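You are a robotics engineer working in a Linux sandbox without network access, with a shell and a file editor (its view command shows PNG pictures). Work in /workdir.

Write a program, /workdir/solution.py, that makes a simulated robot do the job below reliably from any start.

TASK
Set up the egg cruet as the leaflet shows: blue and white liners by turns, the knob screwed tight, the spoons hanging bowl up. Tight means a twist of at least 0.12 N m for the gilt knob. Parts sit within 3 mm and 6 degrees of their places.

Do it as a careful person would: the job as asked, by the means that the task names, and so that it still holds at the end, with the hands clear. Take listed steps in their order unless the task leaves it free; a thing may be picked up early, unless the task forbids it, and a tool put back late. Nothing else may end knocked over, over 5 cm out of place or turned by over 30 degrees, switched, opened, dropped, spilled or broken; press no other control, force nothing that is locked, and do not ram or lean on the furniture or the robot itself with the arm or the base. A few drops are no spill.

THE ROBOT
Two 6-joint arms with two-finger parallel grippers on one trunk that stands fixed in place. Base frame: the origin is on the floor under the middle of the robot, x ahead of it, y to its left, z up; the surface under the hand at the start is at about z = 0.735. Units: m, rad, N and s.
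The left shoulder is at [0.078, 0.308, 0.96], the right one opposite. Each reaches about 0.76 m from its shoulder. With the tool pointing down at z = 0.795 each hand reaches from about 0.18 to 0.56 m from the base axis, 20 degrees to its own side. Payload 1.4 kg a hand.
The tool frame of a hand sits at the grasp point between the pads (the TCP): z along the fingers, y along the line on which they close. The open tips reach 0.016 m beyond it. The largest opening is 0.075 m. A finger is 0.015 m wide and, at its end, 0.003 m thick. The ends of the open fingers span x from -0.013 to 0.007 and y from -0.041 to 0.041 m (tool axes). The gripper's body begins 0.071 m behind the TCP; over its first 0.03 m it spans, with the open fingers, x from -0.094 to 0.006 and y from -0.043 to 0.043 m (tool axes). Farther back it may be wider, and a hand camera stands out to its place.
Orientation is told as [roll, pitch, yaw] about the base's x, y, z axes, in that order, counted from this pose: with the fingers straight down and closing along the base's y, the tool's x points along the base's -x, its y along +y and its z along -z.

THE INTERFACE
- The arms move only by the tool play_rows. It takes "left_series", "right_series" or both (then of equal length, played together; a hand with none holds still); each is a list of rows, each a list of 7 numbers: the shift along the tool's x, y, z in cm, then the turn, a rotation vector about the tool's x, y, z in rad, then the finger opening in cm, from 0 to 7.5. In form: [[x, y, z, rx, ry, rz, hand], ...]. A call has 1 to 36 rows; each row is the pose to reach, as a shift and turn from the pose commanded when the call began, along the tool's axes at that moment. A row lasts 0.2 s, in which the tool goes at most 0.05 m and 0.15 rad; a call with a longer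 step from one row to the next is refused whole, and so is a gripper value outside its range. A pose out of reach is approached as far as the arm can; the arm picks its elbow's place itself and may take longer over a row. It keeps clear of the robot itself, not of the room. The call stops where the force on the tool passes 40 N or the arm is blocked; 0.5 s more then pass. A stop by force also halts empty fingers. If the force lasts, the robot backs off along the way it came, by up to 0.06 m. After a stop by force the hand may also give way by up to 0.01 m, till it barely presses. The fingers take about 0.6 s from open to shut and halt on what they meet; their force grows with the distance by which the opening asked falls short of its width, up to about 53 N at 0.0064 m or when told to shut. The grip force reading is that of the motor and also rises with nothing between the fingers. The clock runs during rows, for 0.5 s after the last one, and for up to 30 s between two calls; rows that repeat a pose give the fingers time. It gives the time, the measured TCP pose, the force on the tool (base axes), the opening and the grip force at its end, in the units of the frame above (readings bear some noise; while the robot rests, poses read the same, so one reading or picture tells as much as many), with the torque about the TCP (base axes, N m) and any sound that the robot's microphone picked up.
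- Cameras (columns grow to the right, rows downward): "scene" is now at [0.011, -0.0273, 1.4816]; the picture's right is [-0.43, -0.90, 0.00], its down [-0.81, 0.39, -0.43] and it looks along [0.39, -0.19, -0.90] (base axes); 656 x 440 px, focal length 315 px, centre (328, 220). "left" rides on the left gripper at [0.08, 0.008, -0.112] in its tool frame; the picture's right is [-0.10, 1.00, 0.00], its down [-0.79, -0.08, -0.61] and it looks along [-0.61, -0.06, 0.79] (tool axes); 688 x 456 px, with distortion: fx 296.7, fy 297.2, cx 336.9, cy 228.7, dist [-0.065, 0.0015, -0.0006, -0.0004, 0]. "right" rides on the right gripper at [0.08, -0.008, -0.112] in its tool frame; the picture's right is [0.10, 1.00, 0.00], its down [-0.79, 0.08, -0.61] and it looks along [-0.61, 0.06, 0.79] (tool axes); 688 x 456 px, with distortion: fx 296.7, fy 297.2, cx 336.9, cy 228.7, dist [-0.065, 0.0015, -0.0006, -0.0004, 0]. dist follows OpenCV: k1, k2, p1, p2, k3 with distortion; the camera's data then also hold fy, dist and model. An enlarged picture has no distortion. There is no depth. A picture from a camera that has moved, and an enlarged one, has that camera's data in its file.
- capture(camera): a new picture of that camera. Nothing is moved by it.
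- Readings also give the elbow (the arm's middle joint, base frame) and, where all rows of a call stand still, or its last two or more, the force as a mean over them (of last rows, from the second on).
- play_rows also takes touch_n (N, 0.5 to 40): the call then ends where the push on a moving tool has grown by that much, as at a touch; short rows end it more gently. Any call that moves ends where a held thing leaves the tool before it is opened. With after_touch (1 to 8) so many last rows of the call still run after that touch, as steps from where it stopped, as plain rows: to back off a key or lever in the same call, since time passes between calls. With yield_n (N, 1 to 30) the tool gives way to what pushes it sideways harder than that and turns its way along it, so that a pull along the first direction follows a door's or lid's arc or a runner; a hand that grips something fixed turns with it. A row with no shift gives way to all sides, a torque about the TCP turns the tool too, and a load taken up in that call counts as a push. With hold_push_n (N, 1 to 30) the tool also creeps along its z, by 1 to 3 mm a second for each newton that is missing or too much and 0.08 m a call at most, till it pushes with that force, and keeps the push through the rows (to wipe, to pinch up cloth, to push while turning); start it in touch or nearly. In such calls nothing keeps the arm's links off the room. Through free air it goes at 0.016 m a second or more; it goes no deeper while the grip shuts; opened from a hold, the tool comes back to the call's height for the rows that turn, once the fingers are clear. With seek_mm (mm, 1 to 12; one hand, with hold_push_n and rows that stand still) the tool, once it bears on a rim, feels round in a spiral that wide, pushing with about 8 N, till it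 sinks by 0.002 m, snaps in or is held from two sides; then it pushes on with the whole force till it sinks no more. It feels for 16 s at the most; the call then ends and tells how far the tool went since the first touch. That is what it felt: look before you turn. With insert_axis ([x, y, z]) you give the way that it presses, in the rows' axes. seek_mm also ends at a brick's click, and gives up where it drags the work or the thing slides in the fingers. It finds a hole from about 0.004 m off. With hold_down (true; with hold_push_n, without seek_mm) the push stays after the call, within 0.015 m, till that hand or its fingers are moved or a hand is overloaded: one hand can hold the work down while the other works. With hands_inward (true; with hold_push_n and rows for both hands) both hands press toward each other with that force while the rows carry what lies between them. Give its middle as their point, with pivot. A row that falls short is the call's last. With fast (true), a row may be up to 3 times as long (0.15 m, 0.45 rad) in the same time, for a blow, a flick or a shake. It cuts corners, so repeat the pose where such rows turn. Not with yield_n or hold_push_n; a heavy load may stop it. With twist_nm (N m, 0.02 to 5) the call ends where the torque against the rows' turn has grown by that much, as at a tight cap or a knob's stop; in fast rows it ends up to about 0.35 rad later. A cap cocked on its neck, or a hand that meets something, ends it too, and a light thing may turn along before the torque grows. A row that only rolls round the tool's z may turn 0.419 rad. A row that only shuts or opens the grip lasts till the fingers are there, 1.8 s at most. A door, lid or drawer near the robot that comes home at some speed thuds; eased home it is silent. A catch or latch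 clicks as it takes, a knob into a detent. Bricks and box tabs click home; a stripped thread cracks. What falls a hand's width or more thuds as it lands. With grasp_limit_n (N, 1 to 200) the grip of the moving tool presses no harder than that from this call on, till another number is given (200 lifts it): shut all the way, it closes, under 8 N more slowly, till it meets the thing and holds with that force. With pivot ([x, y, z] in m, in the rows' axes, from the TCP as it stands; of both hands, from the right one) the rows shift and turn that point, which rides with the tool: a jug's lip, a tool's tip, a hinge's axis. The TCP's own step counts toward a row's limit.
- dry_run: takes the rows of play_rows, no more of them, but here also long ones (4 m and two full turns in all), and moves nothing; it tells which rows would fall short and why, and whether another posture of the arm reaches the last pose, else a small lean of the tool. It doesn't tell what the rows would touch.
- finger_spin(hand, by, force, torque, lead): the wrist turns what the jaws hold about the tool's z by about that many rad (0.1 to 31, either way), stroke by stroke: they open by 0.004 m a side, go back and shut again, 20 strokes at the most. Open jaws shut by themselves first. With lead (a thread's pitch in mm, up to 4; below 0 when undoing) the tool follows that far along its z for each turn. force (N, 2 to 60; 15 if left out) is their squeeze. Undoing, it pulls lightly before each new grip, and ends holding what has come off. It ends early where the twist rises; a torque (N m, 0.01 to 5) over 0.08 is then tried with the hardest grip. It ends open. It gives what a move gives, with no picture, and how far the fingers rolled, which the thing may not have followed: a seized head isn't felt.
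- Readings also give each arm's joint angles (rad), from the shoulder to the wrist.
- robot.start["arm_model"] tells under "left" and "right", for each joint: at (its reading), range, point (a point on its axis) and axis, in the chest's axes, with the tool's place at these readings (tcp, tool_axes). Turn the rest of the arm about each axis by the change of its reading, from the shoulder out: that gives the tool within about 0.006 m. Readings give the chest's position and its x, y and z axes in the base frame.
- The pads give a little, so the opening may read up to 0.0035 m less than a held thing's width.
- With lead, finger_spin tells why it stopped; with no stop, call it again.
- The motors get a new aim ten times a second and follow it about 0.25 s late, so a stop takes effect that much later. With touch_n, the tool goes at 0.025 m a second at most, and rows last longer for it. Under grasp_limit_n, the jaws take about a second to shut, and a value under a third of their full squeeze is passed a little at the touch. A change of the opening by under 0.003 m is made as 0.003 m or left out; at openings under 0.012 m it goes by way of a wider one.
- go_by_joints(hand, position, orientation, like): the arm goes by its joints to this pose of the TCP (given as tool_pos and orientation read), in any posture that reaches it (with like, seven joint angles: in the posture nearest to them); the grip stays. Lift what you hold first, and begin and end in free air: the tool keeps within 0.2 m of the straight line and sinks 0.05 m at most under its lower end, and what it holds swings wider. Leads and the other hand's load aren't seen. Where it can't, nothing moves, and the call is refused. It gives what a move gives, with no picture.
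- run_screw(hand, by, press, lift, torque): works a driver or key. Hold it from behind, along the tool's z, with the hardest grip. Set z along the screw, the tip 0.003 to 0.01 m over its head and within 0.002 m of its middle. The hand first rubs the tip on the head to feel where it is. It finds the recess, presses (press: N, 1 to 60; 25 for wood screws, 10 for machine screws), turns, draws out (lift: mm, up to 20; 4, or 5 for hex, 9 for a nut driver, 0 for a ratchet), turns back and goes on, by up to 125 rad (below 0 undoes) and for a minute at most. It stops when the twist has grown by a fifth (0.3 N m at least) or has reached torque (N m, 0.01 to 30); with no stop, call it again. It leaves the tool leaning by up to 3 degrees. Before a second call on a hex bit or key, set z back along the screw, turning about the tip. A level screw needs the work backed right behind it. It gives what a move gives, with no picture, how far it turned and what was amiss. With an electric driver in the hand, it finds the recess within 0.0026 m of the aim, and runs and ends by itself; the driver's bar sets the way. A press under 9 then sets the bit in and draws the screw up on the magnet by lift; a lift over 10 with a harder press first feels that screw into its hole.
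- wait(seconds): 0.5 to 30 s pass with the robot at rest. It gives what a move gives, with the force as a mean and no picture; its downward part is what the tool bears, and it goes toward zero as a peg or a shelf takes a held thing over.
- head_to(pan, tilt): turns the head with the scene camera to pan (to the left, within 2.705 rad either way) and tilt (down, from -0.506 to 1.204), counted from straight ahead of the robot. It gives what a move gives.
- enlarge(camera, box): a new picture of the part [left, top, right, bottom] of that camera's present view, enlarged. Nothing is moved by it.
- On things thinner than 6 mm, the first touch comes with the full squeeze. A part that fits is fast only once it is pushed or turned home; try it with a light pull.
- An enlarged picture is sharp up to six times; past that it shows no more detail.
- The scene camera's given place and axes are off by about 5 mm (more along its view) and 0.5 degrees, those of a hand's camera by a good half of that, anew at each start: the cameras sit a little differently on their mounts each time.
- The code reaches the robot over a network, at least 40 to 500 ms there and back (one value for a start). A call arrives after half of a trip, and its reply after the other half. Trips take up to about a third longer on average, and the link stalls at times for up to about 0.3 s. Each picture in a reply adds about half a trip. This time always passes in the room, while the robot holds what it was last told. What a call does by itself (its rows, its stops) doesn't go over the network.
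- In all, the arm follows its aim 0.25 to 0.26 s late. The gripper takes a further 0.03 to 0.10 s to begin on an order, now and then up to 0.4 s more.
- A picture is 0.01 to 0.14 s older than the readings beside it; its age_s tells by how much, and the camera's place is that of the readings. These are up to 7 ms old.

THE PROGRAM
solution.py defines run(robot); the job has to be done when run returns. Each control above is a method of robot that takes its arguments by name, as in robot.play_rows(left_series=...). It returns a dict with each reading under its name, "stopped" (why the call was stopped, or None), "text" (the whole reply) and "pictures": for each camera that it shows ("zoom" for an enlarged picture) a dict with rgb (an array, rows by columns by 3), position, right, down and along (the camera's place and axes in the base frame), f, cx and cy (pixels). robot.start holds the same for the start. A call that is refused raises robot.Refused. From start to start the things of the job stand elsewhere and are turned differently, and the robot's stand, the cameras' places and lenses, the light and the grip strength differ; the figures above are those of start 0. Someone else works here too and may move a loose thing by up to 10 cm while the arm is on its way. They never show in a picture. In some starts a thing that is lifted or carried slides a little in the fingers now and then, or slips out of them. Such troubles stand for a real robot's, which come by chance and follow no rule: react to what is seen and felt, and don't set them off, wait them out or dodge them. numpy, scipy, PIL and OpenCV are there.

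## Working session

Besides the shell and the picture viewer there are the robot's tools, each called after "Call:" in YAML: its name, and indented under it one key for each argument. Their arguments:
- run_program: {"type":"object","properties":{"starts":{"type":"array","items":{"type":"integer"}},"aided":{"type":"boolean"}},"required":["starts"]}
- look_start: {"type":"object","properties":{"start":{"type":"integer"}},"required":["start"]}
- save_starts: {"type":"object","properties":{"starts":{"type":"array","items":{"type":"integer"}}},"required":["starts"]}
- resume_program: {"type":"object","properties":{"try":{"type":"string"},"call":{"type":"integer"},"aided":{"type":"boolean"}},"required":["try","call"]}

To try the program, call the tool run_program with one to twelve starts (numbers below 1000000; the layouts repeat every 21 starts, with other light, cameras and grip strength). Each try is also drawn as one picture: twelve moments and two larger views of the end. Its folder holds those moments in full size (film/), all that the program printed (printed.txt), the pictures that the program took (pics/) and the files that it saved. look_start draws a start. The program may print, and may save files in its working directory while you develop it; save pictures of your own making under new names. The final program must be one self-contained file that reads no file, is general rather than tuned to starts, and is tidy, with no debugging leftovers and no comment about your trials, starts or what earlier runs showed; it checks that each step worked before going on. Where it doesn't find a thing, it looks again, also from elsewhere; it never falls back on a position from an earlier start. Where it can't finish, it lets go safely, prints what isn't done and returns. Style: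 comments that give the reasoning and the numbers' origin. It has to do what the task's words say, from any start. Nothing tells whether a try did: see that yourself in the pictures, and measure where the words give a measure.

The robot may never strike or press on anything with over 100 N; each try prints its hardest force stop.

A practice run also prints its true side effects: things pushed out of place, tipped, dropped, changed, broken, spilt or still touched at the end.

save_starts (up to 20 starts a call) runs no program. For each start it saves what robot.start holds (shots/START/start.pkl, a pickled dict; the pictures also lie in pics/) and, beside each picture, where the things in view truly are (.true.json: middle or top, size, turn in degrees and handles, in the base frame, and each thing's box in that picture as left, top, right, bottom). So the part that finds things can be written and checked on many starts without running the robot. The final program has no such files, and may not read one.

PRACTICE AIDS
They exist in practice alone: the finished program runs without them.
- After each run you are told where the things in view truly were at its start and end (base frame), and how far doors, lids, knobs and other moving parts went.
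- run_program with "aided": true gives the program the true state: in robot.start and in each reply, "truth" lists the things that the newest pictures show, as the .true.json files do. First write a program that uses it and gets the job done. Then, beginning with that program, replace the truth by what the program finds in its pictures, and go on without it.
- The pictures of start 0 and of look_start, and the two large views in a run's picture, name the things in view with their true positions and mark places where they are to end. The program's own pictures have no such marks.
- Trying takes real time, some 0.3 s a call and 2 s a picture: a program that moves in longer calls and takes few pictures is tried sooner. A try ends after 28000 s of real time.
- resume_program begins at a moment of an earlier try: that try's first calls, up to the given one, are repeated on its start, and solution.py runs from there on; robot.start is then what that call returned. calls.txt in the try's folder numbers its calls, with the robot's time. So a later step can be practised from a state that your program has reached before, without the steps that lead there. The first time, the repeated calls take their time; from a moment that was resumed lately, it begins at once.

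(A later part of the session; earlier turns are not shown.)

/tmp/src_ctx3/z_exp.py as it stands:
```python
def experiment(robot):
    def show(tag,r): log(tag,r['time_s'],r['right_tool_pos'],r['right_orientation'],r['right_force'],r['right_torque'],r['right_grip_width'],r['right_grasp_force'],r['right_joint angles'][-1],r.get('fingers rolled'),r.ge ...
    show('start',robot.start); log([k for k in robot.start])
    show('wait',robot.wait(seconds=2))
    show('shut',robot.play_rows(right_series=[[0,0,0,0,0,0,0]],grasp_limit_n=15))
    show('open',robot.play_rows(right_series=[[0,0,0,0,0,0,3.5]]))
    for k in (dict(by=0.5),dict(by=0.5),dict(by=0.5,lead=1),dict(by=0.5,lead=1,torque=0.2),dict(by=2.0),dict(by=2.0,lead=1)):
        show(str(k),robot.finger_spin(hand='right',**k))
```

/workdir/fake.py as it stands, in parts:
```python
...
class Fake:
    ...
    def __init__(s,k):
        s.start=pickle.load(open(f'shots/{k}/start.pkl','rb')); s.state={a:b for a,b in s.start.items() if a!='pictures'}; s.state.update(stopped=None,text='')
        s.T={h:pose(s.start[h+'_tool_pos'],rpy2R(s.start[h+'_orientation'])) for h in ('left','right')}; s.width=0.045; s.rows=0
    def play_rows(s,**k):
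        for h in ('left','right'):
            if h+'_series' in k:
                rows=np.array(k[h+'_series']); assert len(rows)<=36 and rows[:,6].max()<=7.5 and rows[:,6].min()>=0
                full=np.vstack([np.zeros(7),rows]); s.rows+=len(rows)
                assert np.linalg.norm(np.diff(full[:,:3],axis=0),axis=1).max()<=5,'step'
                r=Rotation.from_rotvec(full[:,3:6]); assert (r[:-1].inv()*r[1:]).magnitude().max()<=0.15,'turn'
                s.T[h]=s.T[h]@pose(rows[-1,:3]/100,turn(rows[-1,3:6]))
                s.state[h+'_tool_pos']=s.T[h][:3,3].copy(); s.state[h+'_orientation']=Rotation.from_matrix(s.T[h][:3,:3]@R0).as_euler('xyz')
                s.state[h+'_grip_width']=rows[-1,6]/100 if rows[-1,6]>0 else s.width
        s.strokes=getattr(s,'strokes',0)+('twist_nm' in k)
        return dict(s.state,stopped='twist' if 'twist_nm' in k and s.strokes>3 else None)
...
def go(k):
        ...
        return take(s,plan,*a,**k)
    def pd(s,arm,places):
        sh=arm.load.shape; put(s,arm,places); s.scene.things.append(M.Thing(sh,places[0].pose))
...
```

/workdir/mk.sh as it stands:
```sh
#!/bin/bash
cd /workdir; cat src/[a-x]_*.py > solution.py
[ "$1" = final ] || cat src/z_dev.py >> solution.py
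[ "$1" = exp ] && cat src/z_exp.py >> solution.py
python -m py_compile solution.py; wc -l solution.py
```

```bash
cd /workdir && cat src/g_job.py
```

```text
# ---------------------------------------------------------------- the job

def parking_pose(arm):
    """Beside its own shoulder, where the arm hides nothing of the table from the head."""
    return pose([0.12, 0.53 * arm.way, 0.97], leaning(1.3 * arm.way, 0.1))


class Job:
    PATIENCE = 8  # troubles in a row after which the job is given up

    def __init__(self, robot):
        self.robot, self.scene = robot, Scene(robot)
        self.arms = [Arm(robot, side) for side in ("left", "right")]
        self.planner = Planner(self.scene, self.arms)
        self.troubles, self.tight = 0, False

    # ------------------------------------------------------------ seeing from the hand
    # The hand's place is sure to a few mm only. So each picture is also searched for the stand or the
    # rack. That gives `drift`, which takes poses from the scene to where this hand sees them.

    def hiding(self, arm, drift, *without):
        return arm.solids + [(solid, drift @ T) for solid, T in solids(self.scene.things, *without)]

    def sight_host(self, arm, view, host, window, others=()):
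        """The drift of the stand or the rack, with all that is on it."""
        shape, rest = self.scene.whole(host)
        tilt = min(0.07, 4 * window)
        guesses = host.pose @ spun(np.arange(-int(tilt / 0.03), int(tilt / 0.03) + 1) * 0.03)
        match = locate(view, shape, guesses, (window, window, 0.6 * window), doubt(window / 2, tilt),
                       rest + arm.solids + list(others))
        if match.score < LIKELY:
            raise Trouble(f"the {arm.side} hand can't make out the {host.shape.name}")
        return match.pose @ inv(host.pose)

    def sight_loose(self, arm, thing):
        """Where a part seems to be from the hand that hovers over it. The head has placed it to a
        cm. A spoon is too thin to tell its distance, so its tip is placed by the rack."""
        view = arm.look(carry(thing.pose, thing.shape.cloud[::20]), 0.05 if thing.host else 0.025)
        drift, window, spread = np.eye(4), (0.018, 0.018, 0.012), doubt(0.008, 0.04)
        if thing.host:
            drift = self.sight_host(arm, view, thing.host, 0.015)
            window, spread = [3 * MM] * 3, doubt(1 * MM, [0.03, 0.03, 0.15])
        match = locate_part(view, thing.shape, [drift @ thing.pose], window, spread,
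                            self.hiding(arm, drift, thing))
        if match.score < LIKELY:
            self.scene.things.remove(thing)
            raise Trouble(f"the {thing.shape.name} is not where it was")
        return match.pose

    def sight_load(self, arm, view, others):
        """How the part sits in the fingers. The pads keep it centred, but it may slide along them or
        swing about their middle; a wide search has to match clearly better to be believed."""
        shape, T = arm.load.shape, arm.tool @ arm.load.pose
        axes, pad = arm.tool[:3, :3], pose(carry(arm.tool, PAD))
        lever = T[:3, 3] - pad[:3, 3]
        tight = doubt([1.5 * MM, 0.7 * MM, 1.5 * MM], [0.02, 0.05, 0.03], axes, lever)
        loose = doubt([4 * MM, 1 * MM, 4 * MM], [0.03, 0.1, 0.05], axes, lever)
        firm = fit([(view, others)], shape, T, 2 * MM, T, tight)
        swings = [pad @ pose(rotation=turn(a * DEG * axes[:, 1])) @ inv(pad) @ T
                  for a in range(-20, 21, 2 if shape is SPOON else 5)]
        slid = locate_part(view, shape, swings, [8 * MM] * 3, loose, others)
        match = slid if slid.score > firm.score + 0.08 else firm
        if match.score < 0.25:
            raise Trouble(f"the {shape.name} can't be made out in the fingers")
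        if shape is SPOON:  # the collar's size and roundness tell its distance and its swing
            closer = arm.look(carry(match.pose, [mouth(shape)]), 0.012)
            match = fit([(view, others), (closer, others)], shape, match.pose, 1 * MM, match.pose, loose)
        arm.load.pose = inv(arm.tool) @ match.pose

    def look_at_stand(self, arm, shape, T):
        """A picture of a part at T and of the stand round about it, and the stand's drift."""
        marks = carry(self.scene.stand.pose, polar(0.09, np.arange(12) * 30 * DEG))
        view = arm.look(np.vstack([marks[flat(marks - T[:3, 3]) < 0.11], carry(T, shape.cloud[::20])]), 0.015)
        return view, self.sight_host(arm, view, self.scene.stand, 0.008, shape.at(T))

    def sight_seat(self, arm, goal):
        """Looks at the held part and its seat together. Gives `goal` as this hand sees it."""
        shape = arm.load.shape
        view, drift = self.look_at_stand(arm, shape, arm.tool @ arm.load.pose)
        self.sight_load(arm, view, self.hiding(arm, drift))
        if shape is not SPOON:
            return drift @ goal
        ring = self.scene.seated(RING)[0]  # a spoon goes by the ring's holes themselves
        seen = drift @ ring.pose
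        match = locate_part(arm.look(carry(seen, RING.cloud[::20]), 0.005), RING, [seen], [2 * MM] * 3,
                            doubt(1 * MM, [0.01, 0.01, 0.1]),
                            self.hiding(arm, drift, ring) + shape.at(arm.tool @ arm.load.pose))
        if match.score < LIKELY:
            raise Trouble(f"the {arm.side} hand can't make out the ring's holes")
        self.scene.turn_ring(inv(drift) @ match.pose)
        holes = carry(match.pose, [place[:3, 3] + 5 * MM * UP for place in HOLE_PLACES])
        goal = drift @ goal
        return shifted(goal, min(holes - carry(goal, mouth(shape)), key=flat))

    # ------------------------------------------------------------ finding the hand by the stand

    def viewpoints(self, arm, middle, count):
        """Tool poses from which the camera sees `middle`, with postures as unlike as may be."""
        bearing, poses = np.arctan2(*(middle - arm.model.points[0])[1::-1]), []
        for swing, pitch, slant, far in product(range(-75, 76, 15), range(0, 41, 10), (35, 45, 55),
                                                (0.27, 0.31, 0.35)):
            if 8 < slant - pitch < 38:  # it then shows between or beyond the fingertips
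                R, heading = leaning(bearing + swing * DEG, pitch * DEG), bearing + swing * DEG
                eye = middle + far * polar(-np.sin(slant * DEG), heading, np.cos(slant * DEG))
                poses.append(pose(eye - R @ arm.mount[:3, 3], R))
        poses = np.array(poses)
        q, reserve = arm.chain.inverse(poses)
        fine = (reserve > 0.01) & (poses[:, 2, 3] > middle[2] + 0.06)
        fine &= self.planner.terrain().room(poses, hand_cloud(75)) > 0.027
        poses, q = poses[fine], q[fine] * [1, 1, 1, 1, 1, 0.4]
        chosen = list(np.argsort(poses[:, 2, 3])[-1:])  # the highest first: the hand's place is unsure
        while len(chosen) < min(count, len(poses)):
            chosen.append(np.argmax(np.linalg.norm(q[:, None] - q[chosen], axis=2).min(1)))
        return poses[chosen]

    def calibrate(self, arm):
        """Looks at the stand from several sides. The same pictures show the fingertips, which tell
        where the camera sits on the hand."""
        stand, views = self.scene.stand, []
        marks = carry(stand.pose, polar(0.078, np.arange(3) * 120 * DEG, 0.02))
        for goal in self.viewpoints(arm, stand.pose[:3, 3] + 0.02 * UP, 4):
            arm.travel(goal, self.planner.terrain())
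            tips = carry(arm.tool, box((-0.02, 0.01), (-0.045, 0.045), (0.016,)))
            window = 0.02 if views else 0.04
            views.append(arm.look(np.vstack([around(stand.pose, 0.105), tips]), window))
            arm.calibrate(carry(self.sight_host(arm, views[-1], stand, window), marks), marks)
        if not views:
            raise Trouble(f"the {arm.side} hand can't get a view of the stand")
        for view in views:
            view.camera = arm.mount
        lines, shifts = finger_lines(arm.width), lattice(1.5 * MM, 9 * MM, 9 * MM, 10 * MM)
        scores = sum(view.scan(lines, np.eye(4), shifts, 1.5 * MM) for view in views)
        fingers = fit([(view, []) for view in views], lines, pose(shifts[np.argmax(scores)]),
                      2 * MM, np.eye(4), doubt(4 * MM, 0.002))
        arm.seen_tcp = carry(inv(arm.mount), fingers.pose[:3, 3])
        arm.calibrate()

    def look_round(self):
        """Searches with the hands' cameras, from several sides, for what the head does not find."""
        missing = self.scene.missing()
        for arm in self.arms:
            arm.opening = 0.075
            for middle in self.scene.middle + [[0.08, 0.27 * arm.way, 0], [0.05, 0, 0]]:
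                for goal in self.viewpoints(arm, middle, 3):
                    arm.travel(goal, self.planner.terrain())
                    view = arm.look(around(pose(middle), 0.2))
                    self.scene.search(view, arm.look, middle, (0.2, 0.2), arm.solids)
                    self.scene.search(view, arm.look, self.scene.stand.pose[:3, 3], (0.1, 0.1), arm.solids)
                    if self.scene.missing() != missing:
                        return
            self.park(arm)

    # ------------------------------------------------------------ taking and setting down

    def take(self, plan):
        """Hovers, looks, comes down, grips and lifts the part clear."""
        arm, thing, shape, handling = plan.arm, plan.thing, plan.thing.shape, HANDLING[plan.thing.shape]
        depth = self.planner.place_of(thing).entry
        arm.opening = max(handling.widths) + JAW_PLAY
        arm.travel(shifted(thing.pose @ plan.grip, HOVER * UP), self.planner.terrain())
        seen = self.sight_loose(arm, thing)
        grasp = aligned(seen, thing.pose) @ plan.grip
        arm.sink(shifted(grasp, 0.5 * HOVER * UP))
        if arm.lower(grasp) > 6 * MM:
            raise Trouble(f"the fingers met something on their way down to the {shape.name}")
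        arm.jaws(0, grasp_limit_n=handling.squeeze)
        self.scene.things.remove(thing)
        if not any(0.5 * width < arm.width < width + 4 * MM for width in handling.widths):
            raise Trouble(f"the {shape.name} is not between the fingers")
        held = inv(arm.tool) @ seen
        if shape is SPOON and arm.width < 7 * MM:  # the bowl has turned into line with the pads
            held = held @ spun(wrap(np.arctan2(held[1, 1], held[1, 0]), np.pi))[0]
        held[1, 3] -= carry(held @ plan.grip, PAD)[1]  # the jaws have centred it
        arm.load, arm.load_width = Thing(shape, held), arm.width
        arm.rise(depth + 0.02, 0.005)

    def best_goal(self, arm, places):
        """The place and the part's pose there that suit the hand best as it now holds the part."""
        options = []
        for place in places:
            goals = place.pose @ TURNS
            costs = HANDLING[arm.load.shape].setting[0] + pose_costs(
                arm, arm.width, goals @ inv(arm.load.pose), place.entry, self.planner.terrain_at(place.pose), 0)
            options += [(cost, place, goal) for cost, goal in zip(costs, goals) if np.isfinite(cost)]
        return min(options, key=lambda option: option[0])[1:] if options else (None, None)

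    def line_up(self, arm, place, goal, aside):
        """Brings the part to 4 mm over the seat's mouth, by two looks at both of them; `aside` shifts
        it along the line of sight. Gives the tool's pose with the part seated."""
        for gap in (10 * MM, 6 * MM):
            target = self.sight_seat(arm, goal)
            sight = (target - arm.tool @ arm.mount)[:3, 3] * [1, 1, 0]
            target = shifted(target, aside * sight / flat(sight))
            tool = target @ inv(arm.load.pose)
            arm.sink(shifted(tool, (place.entry + gap) * UP), 0.003)
        for gap in (5 * MM, 4 * MM):  # the joints' friction leaves a miss that they can read
            if flat((arm.tool @ arm.load.pose - target)[:3, 3]) > 0.8 * MM:
                arm.sink(shifted(tool, (place.entry + gap) * UP), 0.003)
        return tool

    def insert(self, arm, place, goal, aside):
        """One try to bring the part home, and 1.5 mm beyond so that it bears. A spoon first goes in by
        12 mm only, and the camera makes sure that its stem is in the hole."""
        tool, depth = self.line_up(arm, place, goal, aside), min(place.entry, 20 * MM)
        if arm.load.shape is SPOON:
            if arm.lower(shifted(tool, (place.entry - 12 * MM) * UP)) > 6 * MM:
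                return False
            target = self.sight_seat(arm, goal)
            if flat(carry(inv(arm.tool @ arm.load.pose) @ target, mouth(SPOON))) > 5 * MM:
                return False
            tool = target @ inv(arm.load.pose)
        return arm.lower(shifted(tool, -1.5 * MM * UP)) - 1.5 * MM < max(0.5 * depth, 4 * MM)

    def seat(self, arm, places):
        """Sets the held part on one of the seats and sees that it sits."""
        shape, (place, goal) = arm.load.shape, self.best_goal(arm, places)
        if place is None:
            raise Trouble(f"the {shape.name} is held so that it can't be brought to its place")
        above, self.scene.last_seat = shifted(goal, (place.entry + 0.018) * UP), place.seat
        arm.travel(above @ inv(arm.load.pose), self.planner.terrain())
        for aside in np.array([0, 0, 3, -3]) * MM:  # distance is what a picture tells worst
            if self.insert(arm, place, goal, aside):
                break
            arm.rise((above - arm.tool @ arm.load.pose)[2, 3])
        else:
            raise Trouble(f"the {shape.name} does not go onto its seat")
        self.let_go(arm)
        view, drift = self.look_at_stand(arm, shape, goal)
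        match = locate_seated(view, shape, drift @ aligned(self.scene.pose_on(place.seat), goal),
                              self.hiding(arm, drift))
        if match.score < 0.3 or not self.scene.enter(place.seat, inv(drift) @ match.pose):
            raise Trouble(f"the {shape.name} does not sit as it should")

    def put_down(self, arm, places=()):
        """Sets the held part on the mat, where the next survey finds it. If it can't be laid flat, it
        is set down as slanted as the hand allows."""
        place, goal = self.best_goal(arm, places)
        for tilt in np.array([90, 70, 50, 30]) * DEG:
            if place is None:
                place, goal = self.best_goal(arm, self.planner.spare_places(arm.load.shape, tilt))
        if place is None:
            raise Trouble(f"the {arm.load.shape.name} can't be put down anywhere")
        arm.travel(shifted(goal @ inv(arm.load.pose), 0.025 * UP), self.planner.terrain())
        with suppress(Trouble):  # if it can't be made out, the mat is still felt
            view = arm.look(carry(arm.tool @ arm.load.pose, arm.load.shape.cloud[::20]), 0.015)
            self.sight_load(arm, view, arm.solids)
        arm.lower(shifted(goal @ inv(arm.load.pose), -3 * MM * UP))
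        self.let_go(arm)

    def let_go(self, arm):
        arm.load = None
        arm.jaws(max(arm.width + JAW_PLAY, arm.opening))
        arm.rise(HOVER)

    def move_a_part(self, seats):
        """A part that a trouble has left in a hand gets one more try, and is then taken anew."""
        for arm in self.arms:
            if arm.load:
                seats = [seat for seat in seats if seat.shape is arm.load.shape]
                return self.seat(arm, self.planner.places(seats)) if self.troubles < 2 else self.put_down(arm)
        plan = self.planner.next_move(seats, 0.3 * max(self.troubles - 1, 0))
        self.take(plan)
        (self.seat if plan.place.seat else self.put_down)(plan.arm, [plan.place])

    # ------------------------------------------------------------ screwing

    def grip_knob(self, arm, knob, grip, squeeze):
        """Looks where the knob is now and takes hold of it. Gives its pose as the hand sees it."""
        view, drift = self.look_at_stand(arm, KNOB, knob.pose)
        match = locate_seated(view, KNOB, drift @ knob.pose, self.hiding(arm, drift, knob))
        self.scene.things.remove(knob)
        if match.score < 0.3 or not self.scene.enter(knob.seat, aligned(inv(drift) @ match.pose, knob.pose)):
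            raise Trouble("the knob is not on its thread")
        axis = drift @ self.scene.seated(KNOB)[0].pose
        if arm.lower(axis @ grip) > 6 * MM:
            raise Trouble("the fingers met something on their way down to the knob")
        arm.jaws(0, grasp_limit_n=squeeze)
        return axis

    def tighten(self):
        """Runs the knob down its six turns of thread stroke by stroke, in a grip so light that the pads
        slip at about 0.1 N m. Where the twist rises, a firmer grip draws it tight: 0.12 N m are asked
        for, and the wrist's friction may add 0.07 to the reading."""
        arm, grip, sweep = self.planner.stroke(self.scene.seated(KNOB)[0])
        arm.opening = wide = 27 * MM + JAW_PLAY
        arm.travel(shifted(self.scene.seated(KNOB)[0].pose @ grip, HOVER * UP), self.planner.terrain())
        met, turned = False, 0.0
        while turned < 9 * 2 * np.pi and not self.tight:
            axis = self.grip_knob(arm, self.scene.seated(KNOB)[0], grip, 12)
            if met:
                for k, squeeze in enumerate((22, 28, 34)):
                    arm.jaws(0, grasp_limit_n=squeeze)
                    arm.swing(axis, grip, np.array([-4, -8]) * DEG - 8 * k * DEG)
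                    self.tight = self.robot.wait(seconds=1)[arm.side + "_torque"][2] > 0.2
                    if self.tight:
                        break
                met = False
            else:
                met = bool(arm.swing(axis, grip, np.linspace(0, -sweep, 30), twist_nm=0.1))
            angle = wrap(yaw_of(inv(axis) @ arm.tool @ inv(grip)) + np.pi / 2) - np.pi / 2
            turned += max(-angle, 0.5)
            arm.jaws(wide)
            if not self.tight:
                arm.swing(axis, grip, np.linspace(angle, 0, 30))
        arm.rise(HOVER)
        if not self.tight:
            raise Trouble("the knob does not get tight")

    # ------------------------------------------------------------ the whole

    def park(self, arm):
        """Gets the hand out of the head's sight. After a trouble it first comes straight up and clear."""
        if np.linalg.norm(difference(arm.aimed, parking_pose(arm))) < 0.15:
            return
        if self.troubles and arm.load:
            points = carry(arm.tool @ arm.load.pose, arm.load.shape.cloud)
            arm.rise(self.planner.terrain().depth(points) + 0.02)
        elif self.troubles:
            self.let_go(arm)
        arm.travel(parking_pose(arm), self.planner.terrain())

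    def persist(self, action, done, limit=30):
        """Repeats the action, each time after a fresh look over the table, until it is done."""
        lost = False
        for _ in range(limit):
            try:
                if lost:
                    lost = False
                    self.look_round()
                for arm in self.arms:
                    self.park(arm)
                if self.scene.rack:
                    self.scene.in_hand = [arm.load.shape for arm in self.arms if arm.load]
                    self.scene.survey()
                if done():
                    return
                action()
                self.troubles = 0
            except (Trouble, self.robot.Refused) as trouble:
                self.troubles, lost = self.troubles + 1, isinstance(trouble, NotFound)
                if self.troubles >= self.PATIENCE:
                    raise
                print(f"Trying again: {trouble}.")
        raise Trouble("it does not get any further")

    def fill(self, seats):
        self.persist(lambda: self.move_a_part(self.scene.open_seats(seats)),
                     lambda: not self.scene.open_seats(seats))

    def screw_on(self, seats):
        """Should the knob come off its thread, it is set on again."""
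        self.persist(lambda: self.move_a_part(seats) if self.scene.open_seats(seats) else self.tighten(),
                     lambda: self.tight)

    def prepare(self):
        self.persist(self.scene.find_fixtures, lambda: self.scene.rack)
        for arm in self.arms:
            self.persist(lambda: self.calibrate(arm), lambda: arm.seen_tcp is not None)

    def give_up(self, reason):
        """Puts down what is held, clears the hands away and tells what is left to do."""
        for arm in self.arms:
            with suppress(Trouble, self.robot.Refused):
                if arm.load:
                    self.put_down(arm)
            with suppress(Trouble, self.robot.Refused):
                self.park(arm)
        left = Counter(seat.shape.name for seat in self.scene.open_seats(SEATS))
        print(f"Not finished: {reason}.")
        print("Not in place:", ", ".join(f"{count} x {name}" for name, count in left.items()) or "nothing")
        if not self.tight:
            print("The knob is not screwed tight.")

    def run(self):
        cups, liners, ring, knob, spoons = STEPS
        try:
            self.prepare()
            for seats in (cups, liners, ring):
                self.fill(seats)
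            self.screw_on(knob)
            self.fill(spoons)
        except (Trouble, self.robot.Refused) as trouble:
            self.give_up(trouble)
        else:
            print("The cruet is set up.")


def run(robot):
    Job(robot).run()
```

```bash
cd /workdir && cat src/z_dev.py src/z_exp.py brief.py seg.sh rec.py sh.py
```

```text
# ================================================================ development only
import pickle, time, traceback
np.set_printoptions(precision=4, suppress=True, linewidth=170)
_LOG = open('log.txt', 'w'); _REC = []; _STATE = dict(depth=0, n=0, t0=time.time(), job=None)
def log(*a): print('[%3d %5.0f]' % (_STATE['n'], time.time() - _STATE['t0']), *a, file=_LOG, flush=True)
def ptxt(T): return '%s t%.1f y%.0f' % ((T[:3, 3] * 1000).round(1), tilt_of(T) / DEG, yaw_of(T) / DEG)
def dtxt(A, B): d = difference(A, B); return '%s %s' % ((d[:3] * 1000).round(1), (d[3:] / DEG).round(1))
def _registry():
    out = {}
    for name in ('STAND', 'CUP', 'BLUE_LINER', 'RING', 'KNOB', 'SPOON', 'RACK', 'LEAFLET', 'DECK'):
        for i, (s, _) in enumerate(globals()[name].pieces): out.setdefault(id(s), (name, i))
    for i, (s, _) in enumerate(hand_shape(0).pieces): out[id(s)] = ('hand', i)
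    return out
_REG = _registry()
_view_init = View.__init__
def _vi(self, picture, camera): _view_init(self, picture, camera); self.picture = picture
View.__init__ = _vi
_locate = locate
def locate(view, shape, guesses, window, spread, others=(), tries=3):
    m = _locate(view, shape, guesses, window, spread, others, tries)
    if view.size[0] < 700 and 'along' in view.picture:
        hand = view.camera[2, 3] < 1.3
        if not hasattr(view, 'jpg'): view.jpg = cv2.imencode('.jpg', view.picture['rgb'], [1, 97, cv2.IMWRITE_JPEG_SAMPLING_FACTOR, cv2.IMWRITE_JPEG_SAMPLING_FACTOR_444])[1]
        _REC.append(dict(n=_STATE['n'], jpg=view.jpg, lens={k: view.picture[k] for k in ('f', 'cx', 'cy')}, camera=view.camera.copy(), name=shape.name, hand=hand,
                         pieces=[(_REG.get(id(s)), T) for s, T in shape.pieces], guesses=np.array(guesses), window=window, spread=spread, tries=tries,
                         others=[(_REG.get(id(s)), T) for s, T in others], pose=m.pose, score=m.score, tag=_STATE.get('tag')))
        if hand: log('  #%d %s %.2f' % (len(_REC) - 1, shape.name, m.score), dtxt(m.pose, guesses[len(guesses) // 2]))
    return m
def _wrap(cls, name, after=None, before=None):
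    f = getattr(cls, name)
    def g(self, *a, **k):
        if before: before(self, *a, **k)
        r = f(self, *a, **k)
        if after: after(self, r, *a, **k)
        return r
    setattr(cls, name, g)
def _moved(tag):
    return lambda s, r, goal, *a, **k: log(' ', tag, s.side[0], 'err', dtxt(s.tool, goal), 'F', s.reply[s.side + '_force'], 'w %.1f' % (s.width * 1000), s.reply['stopped'] or '')
_wrap(Arm, 'sink', _moved('sink')); _wrap(Arm, 'rise', lambda s, r, h, *a: _moved('rise')(s, r, s.aimed)); _wrap(Arm, 'travel', _moved('travel'))
_LAG = []
_wrap(Arm, 'play', lambda s, r, *a, **k: _LAG.append((_STATE['n'], s.side, s.aim, s.lead, s.q, r, s.reply[s.side + '_force'], s.load is not None)))
_wrap(Arm, 'jaws', lambda s, r, *a, **k: log('  jaws', 'w %.1f' % (s.width * 1000), 'f', s.reply[s.side + '_grasp_force'], 'F', s.reply[s.side + '_force']))
_wrap(Job, 'calibrate', lambda s, r, arm: log('CAL', arm.side, (arm.errors[:6] / DEG).round(1), (arm.errors[6:9] * 1000).round(1), (arm.errors[12:15] * 1000).round(1)))
def _plan(s, p, *a, **k):
    _STATE['tag'] = 'take'
    log('TAKE', p.thing.shape.name, p.arm.side, 'cost %.2f' % p.cost, ptxt(p.thing.pose), 'turn %.0f' % (yaw_of(p.grip @ pose(rotation=FINGERS_DOWN)) / DEG),
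        'pitch %.0f' % (np.arccos(-p.grip[2, 2]) / DEG), '->', ptxt(p.place.pose), 'seat' if p.place.seat else 'RELAY')
_wrap(Job, 'take', before=_plan)
_wrap(Job, 'seat', None, lambda s, *a: _STATE.update(tag='seat'))
_wrap(Job, 'put_down', None, lambda s, *a: log('NOTE put down'))
_wrap(Arm, 'lower', lambda s, r, *a, **k: log('LEFT %.1f' % (r * 1000)))
def _load_before(s, arm, *a): _STATE['held'] = arm.tool @ arm.load.pose
_wrap(Job, 'sight_load', lambda s, r, arm, *a: log('  HELD', dtxt(arm.tool @ arm.load.pose, _STATE['held']), 'firm %.2f' % _STATE['firm']), _load_before)
def _lined(s, tool, arm, place, goal, aside): log('  LINED', dtxt(arm.tool @ arm.load.pose, tool @ arm.load.pose), 'target', dtxt(tool @ arm.load.pose, goal))
_wrap(Job, 'line_up', _lined)
_wrap(Job, 'insert', lambda s, r, *a: r or log('NOTE missed'))
def _entered(s, r, seat, T):
    ref = s.pose_on(seat) @ pose(mouth(seat.shape)); log('ENTER' if _STATE['tag'] != 'screw' else '  knob', seat.shape.name, 'ok' if r else 'OFF', dtxt(inv(ref) @ T @ pose(mouth(seat.shape)), np.eye(4)), 'firm %.2f' % _STATE['firm'], 'play %.1f' % (s.play / DEG))
_wrap(Scene, 'enter', _entered)
_wrap(Scene, 'turn_ring', lambda s, r, T: log('  play %.1f' % (s.play / DEG)))
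_wrap(Arm, 'swing', lambda s, r, axis, grip, angles, **k: log('  swing %.0f' % (yaw_of(inv(axis) @ s.tool @ inv(grip)) / DEG), 'F', s.reply[s.side + '_force'], 'T', s.reply[s.side + '_torque'], (r or '')[:18]))
_wrap(Planner, 'stroke', lambda s, r, *a: (_STATE.update(tag='screw'), log('STROKE', r[0].side, 'pitch %.0f sweep %.0f' % (np.arccos(-r[1][2, 2]) / DEG, r[2] / DEG))))
_wrap(Job, 'tighten', lambda s, r: log('NOTE tight z %.1f' % (1000 * (s.scene.seated(KNOB)[0].pose[2, 3] - s.scene.stand.pose[2, 3]))))
_fit = fit
def fit(sights, shape, T, reach, expected, spread):
    m = _fit(sights, shape, T, reach, expected, spread)
    if reach == 2 * MM: _STATE['firm'] = m.score
    return m
_print = print
def print(*a, **k):
    _print(*a, **k)
    if 'file' not in k: log('NOTE', *a)
def _surveyed(s, r):
    log('  stand', ptxt(s.stand.pose)); old = _STATE.get('known', []); _STATE['known'] = list(s.things)
    log('SURVEY missing', {k.name: v for k, v in s.missing().items()}, 'new', '; '.join(t.shape.name + ptxt(t.pose) for t in s.loose(*KIT) if t not in old and (old or t.shape is KNOB or tilt_of(t.pose) > 0.1)))
_wrap(Scene, 'survey', _surveyed)
class _Robot:
    def __init__(s, r): s.r = r; s.start = r.start; s.Refused = r.Refused
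    def __getattr__(s, name):
        def f(**k):
            r = getattr(s.r, name)(**k); _STATE['n'] += name != 'dry_run'; _STATE['reply'] = r
            if name == 'wait': log('NOTE wait', r['left_torque'][2], r['right_torque'][2])
            if r.get('truth'): _STATE['truth'] = r['truth']
            extra = [l for l in r['text'].split('\n') if any(w in l.lower() for w in ('sound', 'heard', 'short', 'slip', 'left the', 'touch', 'stop', 'sank', 'felt'))]
            if extra: log('   TEXT', name, extra)
            return r
        return f
_run = run
def run(robot):
    try: (globals().get('experiment') or _run)(_Robot(robot))
    except Exception: log(traceback.format_exc()); print(traceback.format_exc()[-300:])
    finally: log('END'); pickle.dump(_REC, open('rec.pkl', 'wb')); pickle.dump(_LAG, open('lag.pkl', 'wb'))
def experiment(robot):
    job = Job(robot); scene = job.scene; shots = []
    def shot(tag, arm, pts, margin, **more):
        v = arm.look(pts, margin); shots.append(dict(tag=tag, n=_STATE['n'], pic={k: v.picture[k] for k in ('rgb', 'f', 'cx', 'cy')}, camera=v.camera, side=arm.side, tool=arm.tool, width=arm.width, stand=scene.stand.pose, play=scene.play, **more)); return v
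    def second(s, tool, arm, place, goal, aside):
        if arm.load.shape is not SPOON or _STATE.get('done') is place.seat: return
        _STATE['done'] = place.seat
        other = job.arms[arm is job.arms[0]]; T = arm.tool @ arm.load.pose; ring = around(shifted(scene.stand.pose, 0.07 * UP), 0.055)
        shot('all', arm, np.vstack([ring, carry(T, SPOON.cloud[::20])]), 0.015, T=T); shot('collar', arm, carry(T, [[0, 0, 0.072]]), 0.012, T=T); shot('ring', arm, ring, 0.005, T=T)
        middle = T[:3, 3] + 0.03 * UP; poses = []
        for az, pitch, far, slant in product(range(-180, 180, 10), (10, 20, 30, 40, 50), (0.3, 0.35, 0.4, 0.46), (50, 60, 70)):
            if 8 < slant - pitch < 36:
                R = leaning(az * DEG, pitch * DEG); eye = middle + far * polar(-np.sin(slant * DEG), az * DEG, np.cos(slant * DEG)); poses.append(pose(eye - R @ other.mount[:3, 3], R))
        poses = np.array(poses); terrain = Terrain(scene.things + [Thing(hand_shape(5), arm.tool)], scene.middle[2])
        ok = (other.chain.inverse(poses)[1] > 0.01) & ((poses[:, 1, 3] - middle[1]) * other.way > 0.08); ok[ok] = terrain.room(poses[ok], hand_cloud(75)) > 0.027
        if ok.any():
            d = (poses[ok] @ other.mount)[:, :3, 3] - middle; side = np.abs(d @ arm.tool[:3, 1]) / np.linalg.norm(d, axis=1) ** 1.5; other.opening = 0.075
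            try:
                other.travel(poses[ok][np.argmax(side)], terrain)
                shot('other ring', other, np.vstack([ring, carry(T, SPOON.cloud[::20])]), 0.015, T=T); shot('other collar', other, carry(T, [[0, 0, 0.05]]), 0.01, T=T)
                other.travel(parking_pose(other), terrain)
            except Trouble as t: log('NOTE second view', t)
    _wrap(Job, 'line_up', second)
    try:
        job.prepare(); job.fill(STEPS[2]); job.screw_on(STEPS[3]); job.fill(STEPS[4])
    finally: pickle.dump(shots, open('shots.pkl', 'wb'))
import sys,glob,re
# one line per part from the run logs
for d in sorted(glob.glob('/workdir/runs/%s*'%sys.argv[1])):
    print('==',d.split('/')[-1]); cur=''
    for l in open(d+'/log.txt'):
        m=re.match(r'\[ *(\d+) +(\d+)\] +(.*)',l)
        if not m:
            if 'Error' in l or 'Trouble:' in l: print(cur); cur=''; print('  ',l.strip()[:200])
            continue
        n,t,x=m.groups()
        if x.startswith('TAKE'):
            if cur: print(cur)
            w=re.match(r'TAKE (.*) (left|right) cost (\S+) .* turn (\S+) pitch (\S+)',x); cur='%s %s %s c%s p%s%s%s'%(n,w[1],w[2][0],w[3],w[5],' t'+w[4] if w[1]=='spoon' else '',' RELAY' if 'RELAY' in x else '')
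        elif x.startswith('#') and cur and '-s' in sys.argv: cur+=' '+re.match(r'#\d+ \D*(\S+)',x)[1][1:]
        elif x.startswith('LEFT'): cur+=' L'+x.split()[1]
        elif x.startswith('ENTER'): cur+=' '+re.sub(' +',' ',re.search('(ok|OFF).*',x)[0])
        elif x.startswith('TEXT'): cur+=' !'+('t' if 'as much as was asked' in x and 'ound' not in x else x[5:150])
        elif x.startswith('SURVEY') and not re.match(r'SURVEY missing \{\} new *$',x): print(cur); cur=''; print('  ',n,x[:200])
        elif x.startswith('NOTE'): cur+=' |'+x[5:160]
        elif x.startswith('END'): print(cur); print('  END',n,'calls',t,'s')
#!/bin/bash
# seg.sh RUN from to : the log between two call numbers
awk -v a=$2 -v b=$3 '{n=substr($0,2,3)+0} n>=a && n<=b' runs/$1*/log.txt | grep -v "TEXT play_rows .\"stopped in row . (.* hand): the force on the tool changed" | sed -E 's/stopped in row ([0-9]+) .*: the force on the tool changed.*/TOUCH row \1/; s/^\[ *([0-9]+) +[0-9]+\] +/\1 /; s/ +/ /g' | cut -c1-170
import sys
from dev import *
def piece(key):
    if key is None: return None
    name,i=key
    return (hand_shape(0) if name=='hand' else globals()[name]).pieces[i][0]
def load(run): return pickle.load(open(glob.glob('/workdir/runs/%s*/rec.pkl'%run)[0],'rb'))
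def unpack(r):
    pic=dict(r['lens'],rgb=cv2.imdecode(r['jpg'],1))
    view=View(pic,r['camera']); view.picture=pic
    shape=Shape(r['name'],[(piece(k),T) for k,T in r['pieces'] if k is not None])
    others=[(piece(k),T) for k,T in r['others'] if k is not None]
    return view,shape,others
def show(r,guess=True,im=None,raw=False):
    view,shape,others=unpack(r)
    if im is None: im=view.picture['rgb'].copy()
    if raw: return im
    if guess: im=draw(view,[(shape,r['guesses'][len(r['guesses'])//2])],im,col=(0,160,255),others=others)
    return draw(view,[(shape,r['pose'])],im,others=others)
if __name__=='__main__':
    R=load(sys.argv[1]); ims=[]
    guess='-g' in sys.argv
    ids=[a for a in sys.argv[2:] if a[0]!='-']
    for k in ids:
        im=None
        for j in k.rstrip('r').split('+'): r=R[int(j)]; im=show(r,guess,im,k.endswith('r'))
        cv2.putText(im,'#%s %s %.2f'%(k,r['name'],r['score']),(5,22),0,0.7,(255,255,0),2)
        ims.append(cv2.resize(im,(688,456)))
    n=1 if len(ims)==1 else 2 if len(ims)<=4 else 3
    while len(ims)%n: ims.append(np.zeros_like(ims[0]))
    im=np.vstack([np.hstack(ims[i:i+n]) for i in range(0,len(ims),n)])
    if n==3: im=cv2.resize(im,None,fx=0.75,fy=0.75,interpolation=cv2.INTER_AREA)
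    cv2.imwrite('pics/r.png',im[...,::-1])
from dev import *
def shots(run): return pickle.load(open(glob.glob('/workdir/runs/%s*/shots.pkl'%run)[0],'rb'))
if __name__=='__main__':
    ims=[]
    for a in sys.argv[1:]:
        run,ids=a.split(':'); S=shots(run)
        if not ids: print([(i,s['tag']) for i,s in enumerate(S)]); continue
        for i in ids.split(','):
            s=S[int(i)]; im=np.ascontiguousarray(s['pic']['rgb']); cv2.putText(im,i+' '+s['tag'],(5,22),0,0.7,(255,255,0),2); ims.append(cv2.resize(im,(688,456)))
    if ims:
        n=2 if len(ims)<=4 else 3
        while len(ims)%n: ims.append(0*ims[0])
        im=np.vstack([np.hstack(ims[i:i+n]) for i in range(0,len(ims),n)])
        if n==3: im=cv2.resize(im,None,fx=0.75,fy=0.75,interpolation=cv2.INTER_AREA)
        cv2.imwrite('pics/r.png',im[...,::-1])
```

```bash
cd /workdir && sed -i "s/s.width=0.045; s.rows=0/s.width=0.045; s.rows=0; s.strokes=0/; s/s.strokes=getattr(s,'strokes',0)+/s.strokes=s.strokes+/" fake.py && sed -i 's/def pd(s,arm,places):/def pd(s,arm,places=()):/' fake.py && ./mk.sh && time python fake.py 4 2>&1 | tail -20; tail -5 /tmp/log.txt
```

```text
1857 solution.py
The cruet is set up.
4 3103
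[322    59]   rise r err [0.2 0.3 2.6] [ 0.  -0.3 -0.1] F [-0.3, 0.3, -0.1] w 18.4 
[322    59] ENTER spoon ok [0. 0. 0.] [ 0.  0. -0.] firm 0.90 play 0.0
[323    60]   travel r err [-0.2 -0.1  0.2] [-0.2 -0.2  0. ] F [-0.3, 0.3, -0.1] w 18.4 
[323    60] NOTE The cruet is set up.
[323    60] END
real	1m0.626s
user	1m15.827s
sys	0m2.575s
```

```bash
cd /workdir && ./mk.sh exp
```

```text
1883 solution.py
```

Call:
run_program:
  starts: [3,4,12,14]

```text
start 3: the program ran to its end; ended at 302 s after 170 calls; force stops 0; side effects: none; picture: runs/022_start3/film.png
truly, at the start (base frame, m): silver egg cup middle [0.444, 0.102, 0.764], turned 15.0 degrees; blue china liner middle [0.324, 0.109, 0.76], turned 127.0 degrees; silver egg cup middle [0.548, -0.102, 0.764], turned 166.0 degrees; white china liner middle [0.284, 0.229, 0.76], turned 112.0 degrees; silver egg cup middle [0.577, 0.302, 0.76], turned -148.0 degrees; blue china liner middle [0.426, 0.264, 0.76], turned -15.0 degrees; silver egg cup middle [0.262, -0.201, 0.764], turned -27.0 degrees; white china liner middle [0.369, -0.242, 0.76], turned 139.0 degrees; silver egg cup middle [0.35, 0.337, 0.764], turned 80.0 degrees; blue china liner middle [0.375, -0.305, 0.76], turned -90.0 degrees; silver egg cup middle [0.285, -0.311, 0.764], turned 125.0 degrees; white china liner middle [0.375, -0.387, 0.76], turned -90.0 degrees; spoon ring middle [0.545, -0.219, 0.752], turned -5.0 degrees; egg spoon middle [0.499, 0.057, 0.798], turned -90.0 degrees; egg spoon middle [0.499, 0.107, 0.798], turned -90.0 degrees; egg spoon middle [0.499, 0.157, 0.798], turned -90.0 degrees
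truly, at the end (base frame, m): silver egg cup middle [0.444, 0.102, 0.764], turned 15.0 degrees; blue china liner middle [0.324, 0.109, 0.76], turned 127.0 degrees; silver egg cup middle [0.548, -0.102, 0.764], turned 166.0 degrees; white china liner middle [0.284, 0.229, 0.76], turned 112.0 degrees; silver egg cup middle [0.577, 0.302, 0.76], turned -148.0 degrees; blue china liner middle [0.426, 0.264, 0.76], turned -15.0 degrees; silver egg cup middle [0.262, -0.201, 0.764], turned -27.0 degrees; white china liner middle [0.369, -0.242, 0.76], turned 139.0 degrees; silver egg cup middle [0.35, 0.337, 0.764], turned 80.0 degrees; blue china liner middle [0.375, -0.305, 0.76], turned -90.0 degrees; silver egg cup middle [0.285, -0.311, 0.764], turned 125.0 degrees; white china liner middle [0.375, -0.387, 0.76], turned -90.0 degrees; spoon ring middle [0.37, -0.053, 0.852], turned 30.0 degrees; egg spoon middle [0.499, 0.057, 0.798], turned -90.0 degrees; egg spoon middle [0.499, 0.107, 0.798], turned -90.0 degrees; egg spoon middle [0.499, 0.157, 0.798], turned -90.0 degrees
Trying again: the knob is not where it was.
Trying again: the knob is not where it was.
Trying again: the knob is not where it was.
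Trying again: the knob is not where it was.
Trying again: the knob is not where it was.
Trying again: the knob is not where it was.
Trying again: the knob is not where it was.
 "solution.py", line 1798, in g
    r = f(self, *a, **k)
  File "solution.py", line 1535, in take
    seen = self.sight_loose(arm, thing)
  File "solution.py", line 1421, in sight_loose
    raise Trouble(f"the {thing.shape.name} is not where it was")
<run_path>.Trouble: the knob is not where it was

start 4: the program ran to its end; ended at 340 s after 181 calls; force stops 0; side effects: none; picture: runs/022_start4/film.png
truly, at the start (base frame, m): silver egg cup middle [0.335, -0.033, 0.764], turned -90.0 degrees; blue china liner middle [0.459, -0.011, 0.76], turned 91.0 degrees; silver egg cup middle [0.424, -0.369, 0.764], turned -65.0 degrees; white china liner middle [0.431, 0.092, 0.76], turned 55.0 degrees; silver egg cup middle [0.357, 0.079, 0.764], turned 155.0 degrees; blue china liner middle [0.486, 0.163, 0.76], turned -5.0 degrees; silver egg cup middle [0.406, -0.461, 0.764], turned 129.0 degrees; white china liner middle [0.507, -0.35, 0.76], turned 147.0 degrees; silver egg cup middle [0.361, 0.168, 0.764], turned -31.0 degrees; blue china liner middle [0.485, -0.473, 0.76], turned 127.0 degrees; silver egg cup middle [0.335, -0.537, 0.764], turned -90.0 degrees; white china liner middle [0.425, -0.537, 0.76], turned -90.0 degrees; spoon ring middle [0.629, -0.471, 0.75], turned 22.0 degrees; egg spoon middle [0.549, -0.093, 0.798], turned -90.0 degrees; egg spoon middle [0.549, -0.043, 0.798], turned -90.0 degrees; egg spoon middle [0.549, 0.007, 0.798], turned -90.0 degrees
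truly, at the end (base frame, m): silver egg cup middle [0.335, -0.033, 0.764], turned -90.0 degrees; blue china liner middle [0.459, -0.011, 0.76], turned 91.0 degrees; silver egg cup middle [0.424, -0.369, 0.764], turned -65.0 degrees; white china liner middle [0.431, 0.092, 0.76], turned 55.0 degrees; silver egg cup middle [0.357, 0.079, 0.764], turned 155.0 degrees; blue china liner middle [0.486, 0.163, 0.76], turned -5.0 degrees; silver egg cup middle [0.406, -0.461, 0.764], turned 129.0 degrees; white china liner middle [0.507, -0.35, 0.76], turned 147.0 degrees; silver egg cup middle [0.361, 0.168, 0.764], turned -31.0 degrees; blue china liner middle [0.485, -0.473, 0.76], turned 127.0 degrees; silver egg cup middle [0.335, -0.537, 0.764], turned -90.0 degrees; white china liner middle [0.425, -0.537, 0.76], turned -90.0 degrees; spoon ring middle [0.42, -0.203, 0.852], turned 30.0 degrees; egg spoon middle [0.549, -0.093, 0.798], turned -90.0 degrees; egg spoon middle [0.549, -0.043, 0.798], turned -90.0 degrees; egg spoon middle [0.549, 0.007, 0.798], turned -90.0 degrees
Trying again: no knob is to be seen.
Trying again: the knob is not where it was.
Trying again: no knob is to be seen.
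Trying again: the knob is not where it was.
Trying again: no knob is to be seen.
Trying again: the knob is not where it was.
Trying again: no knob is to be seen.
 "solution.py", line 1798, in g
    r = f(self, *a, **k)
  File "solution.py", line 1535, in take
    seen = self.sight_loose(arm, thing)
  File "solution.py", line 1421, in sight_loose
    raise Trouble(f"the {thing.shape.name} is not where it was")
<run_path>.Trouble: the knob is not where it was

start 12: the program ran to its end; ended at 1143 s after 577 calls; force stops 0; side effects: none; picture: runs/022_start12/film.png
truly, at the start (base frame, m): silver egg cup middle [0.292, 0.002, 0.764], turned -133.0 degrees; blue china liner middle [0.375, 0.07, 0.76], turned -128.0 degrees; silver egg cup middle [0.235, -0.323, 0.764], turned -90.0 degrees; white china liner middle [0.382, 0.141, 0.76], turned -14.0 degrees; silver egg cup middle [0.39, 0.0, 0.764], turned -18.0 degrees; blue china liner middle [0.239, 0.222, 0.76], turned -88.0 degrees; silver egg cup middle [0.495, -0.374, 0.764], turned 139.0 degrees; white china liner middle [0.308, -0.328, 0.76], turned -127.0 degrees; silver egg cup middle [0.205, 0.132, 0.764], turned 176.0 degrees; blue china liner middle [0.325, -0.405, 0.76], turned -90.0 degrees; silver egg cup middle [0.201, -0.418, 0.764], turned -44.0 degrees; white china liner middle [0.325, -0.487, 0.76], turned -90.0 degrees; spoon ring middle [0.536, -0.199, 0.75], turned -111.0 degrees; egg spoon middle [0.449, -0.043, 0.798], turned -90.0 degrees; egg spoon middle [0.449, 0.007, 0.798], turned -90.0 degrees; egg spoon middle [0.449, 0.057, 0.798], turned -90.0 degrees
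truly, at the end (base frame, m): silver egg cup middle [0.292, 0.002, 0.764], turned -133.0 degrees; blue china liner middle [0.375, 0.07, 0.76], turned -128.0 degrees; silver egg cup middle [0.235, -0.323, 0.764], turned -90.0 degrees; white china liner middle [0.382, 0.141, 0.76], turned -14.0 degrees; silver egg cup middle [0.39, 0.0, 0.764], turned -18.0 degrees; blue china liner middle [0.239, 0.222, 0.76], turned -88.0 degrees; silver egg cup middle [0.495, -0.374, 0.764], turned 139.0 degrees; white china liner middle [0.308, -0.328, 0.76], turned -127.0 degrees; silver egg cup middle [0.205, 0.132, 0.764], turned 176.0 degrees; blue china liner middle [0.325, -0.405, 0.76], turned -90.0 degrees; silver egg cup middle [0.201, -0.418, 0.764], turned -44.0 degrees; white china liner middle [0.325, -0.487, 0.76], turned -90.0 degrees; spoon ring middle [0.32, -0.153, 0.852], turned -84.0 degrees; egg spoon middle [0.343, -0.185, 0.832], turned 35.0 degrees; egg spoon middle [0.297, -0.12, 0.832], turned -143.0 degrees; egg spoon middle [0.304, -0.19, 0.832], turned -104.0 degrees

start 14: the program ran to its end; ended at 958 s after 501 calls; force stops 0; side effects: none; picture: runs/022_start14/film.png
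truly, at the start (base frame, m): silver egg cup middle [0.385, 0.067, 0.764], turned -90.0 degrees; blue china liner middle [0.519, 0.094, 0.76], turned -52.0 degrees; silver egg cup middle [0.385, -0.273, 0.764], turned -90.0 degrees; white china liner middle [0.438, 0.161, 0.76], turned -131.0 degrees; silver egg cup middle [0.369, 0.128, 0.764], turned -93.0 degrees; blue china liner middle [0.552, 0.202, 0.76], turned -72.0 degrees; silver egg cup middle [0.385, -0.355, 0.764], turned -90.0 degrees; white china liner middle [0.52, -0.268, 0.76], turned 171.0 degrees; silver egg cup middle [0.372, 0.285, 0.764], turned -71.0 degrees; blue china liner middle [0.486, -0.35, 0.76], turned -60.0 degrees; silver egg cup middle [0.322, -0.437, 0.756], turned -107.0 degrees; white china liner middle [0.513, -0.422, 0.76], turned 150.0 degrees; spoon ring middle [0.623, -0.297, 0.752], turned 161.0 degrees; egg spoon middle [0.599, 0.007, 0.798], turned -90.0 degrees; egg spoon middle [0.599, 0.057, 0.798], turned -90.0 degrees; egg spoon middle [0.599, 0.107, 0.798], turned -90.0 degrees
truly, at the end (base frame, m): silver egg cup middle [0.385, 0.067, 0.764], turned -90.0 degrees; blue china liner middle [0.519, 0.094, 0.76], turned -52.0 degrees; silver egg cup middle [0.385, -0.273, 0.764], turned -90.0 degrees; white china liner middle [0.438, 0.161, 0.76], turned -131.0 degrees; silver egg cup middle [0.369, 0.128, 0.764], turned -93.0 degrees; blue china liner middle [0.552, 0.202, 0.76], turned -72.0 degrees; silver egg cup middle [0.385, -0.355, 0.764], turned -90.0 degrees; white china liner middle [0.52, -0.268, 0.76], turned 171.0 degrees; silver egg cup middle [0.372, 0.285, 0.764], turned -71.0 degrees; blue china liner middle [0.486, -0.35, 0.76], turned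 -60.0 degrees; silver egg cup middle [0.322, -0.437, 0.756], turned -107.0 degrees; white china liner middle [0.513, -0.422, 0.76], turned 150.0 degrees; spoon ring middle [0.47, -0.103, 0.852], turned -155.0 degrees; egg spoon middle [0.51, -0.108, 0.832], turned -86.0 degrees; egg spoon middle [0.333, -0.079, 0.743], turned 161.0 degrees; egg spoon middle [0.599, 0.107, 0.798], turned -90.0 degrees
Trying again: the knob does not sit as it should.
Trying again: the spoon does not go onto its seat.
Trying again: the spoon does not sit as it should.
Trying again: no hand can bring the spoon to its place.
Trying again: no hand can bring the spoon to its place.
Trying again: no hand can bring the spoon to its place.
Trying again: no hand can bring the spoon to its place.
Trying again: no hand can bring the spoon to its place.
lution.py", line 1635, in move_a_part
    plan = self.planner.next_move(seats, 0.3 * max(self.troubles - 1, 0))
  File "solution.py", line 1347, in next_move
    raise Trouble(f"no hand can bring the {best.thing.shape.name} to its place")
<run_path>.Trouble: no hand can bring the spoon to its place
```

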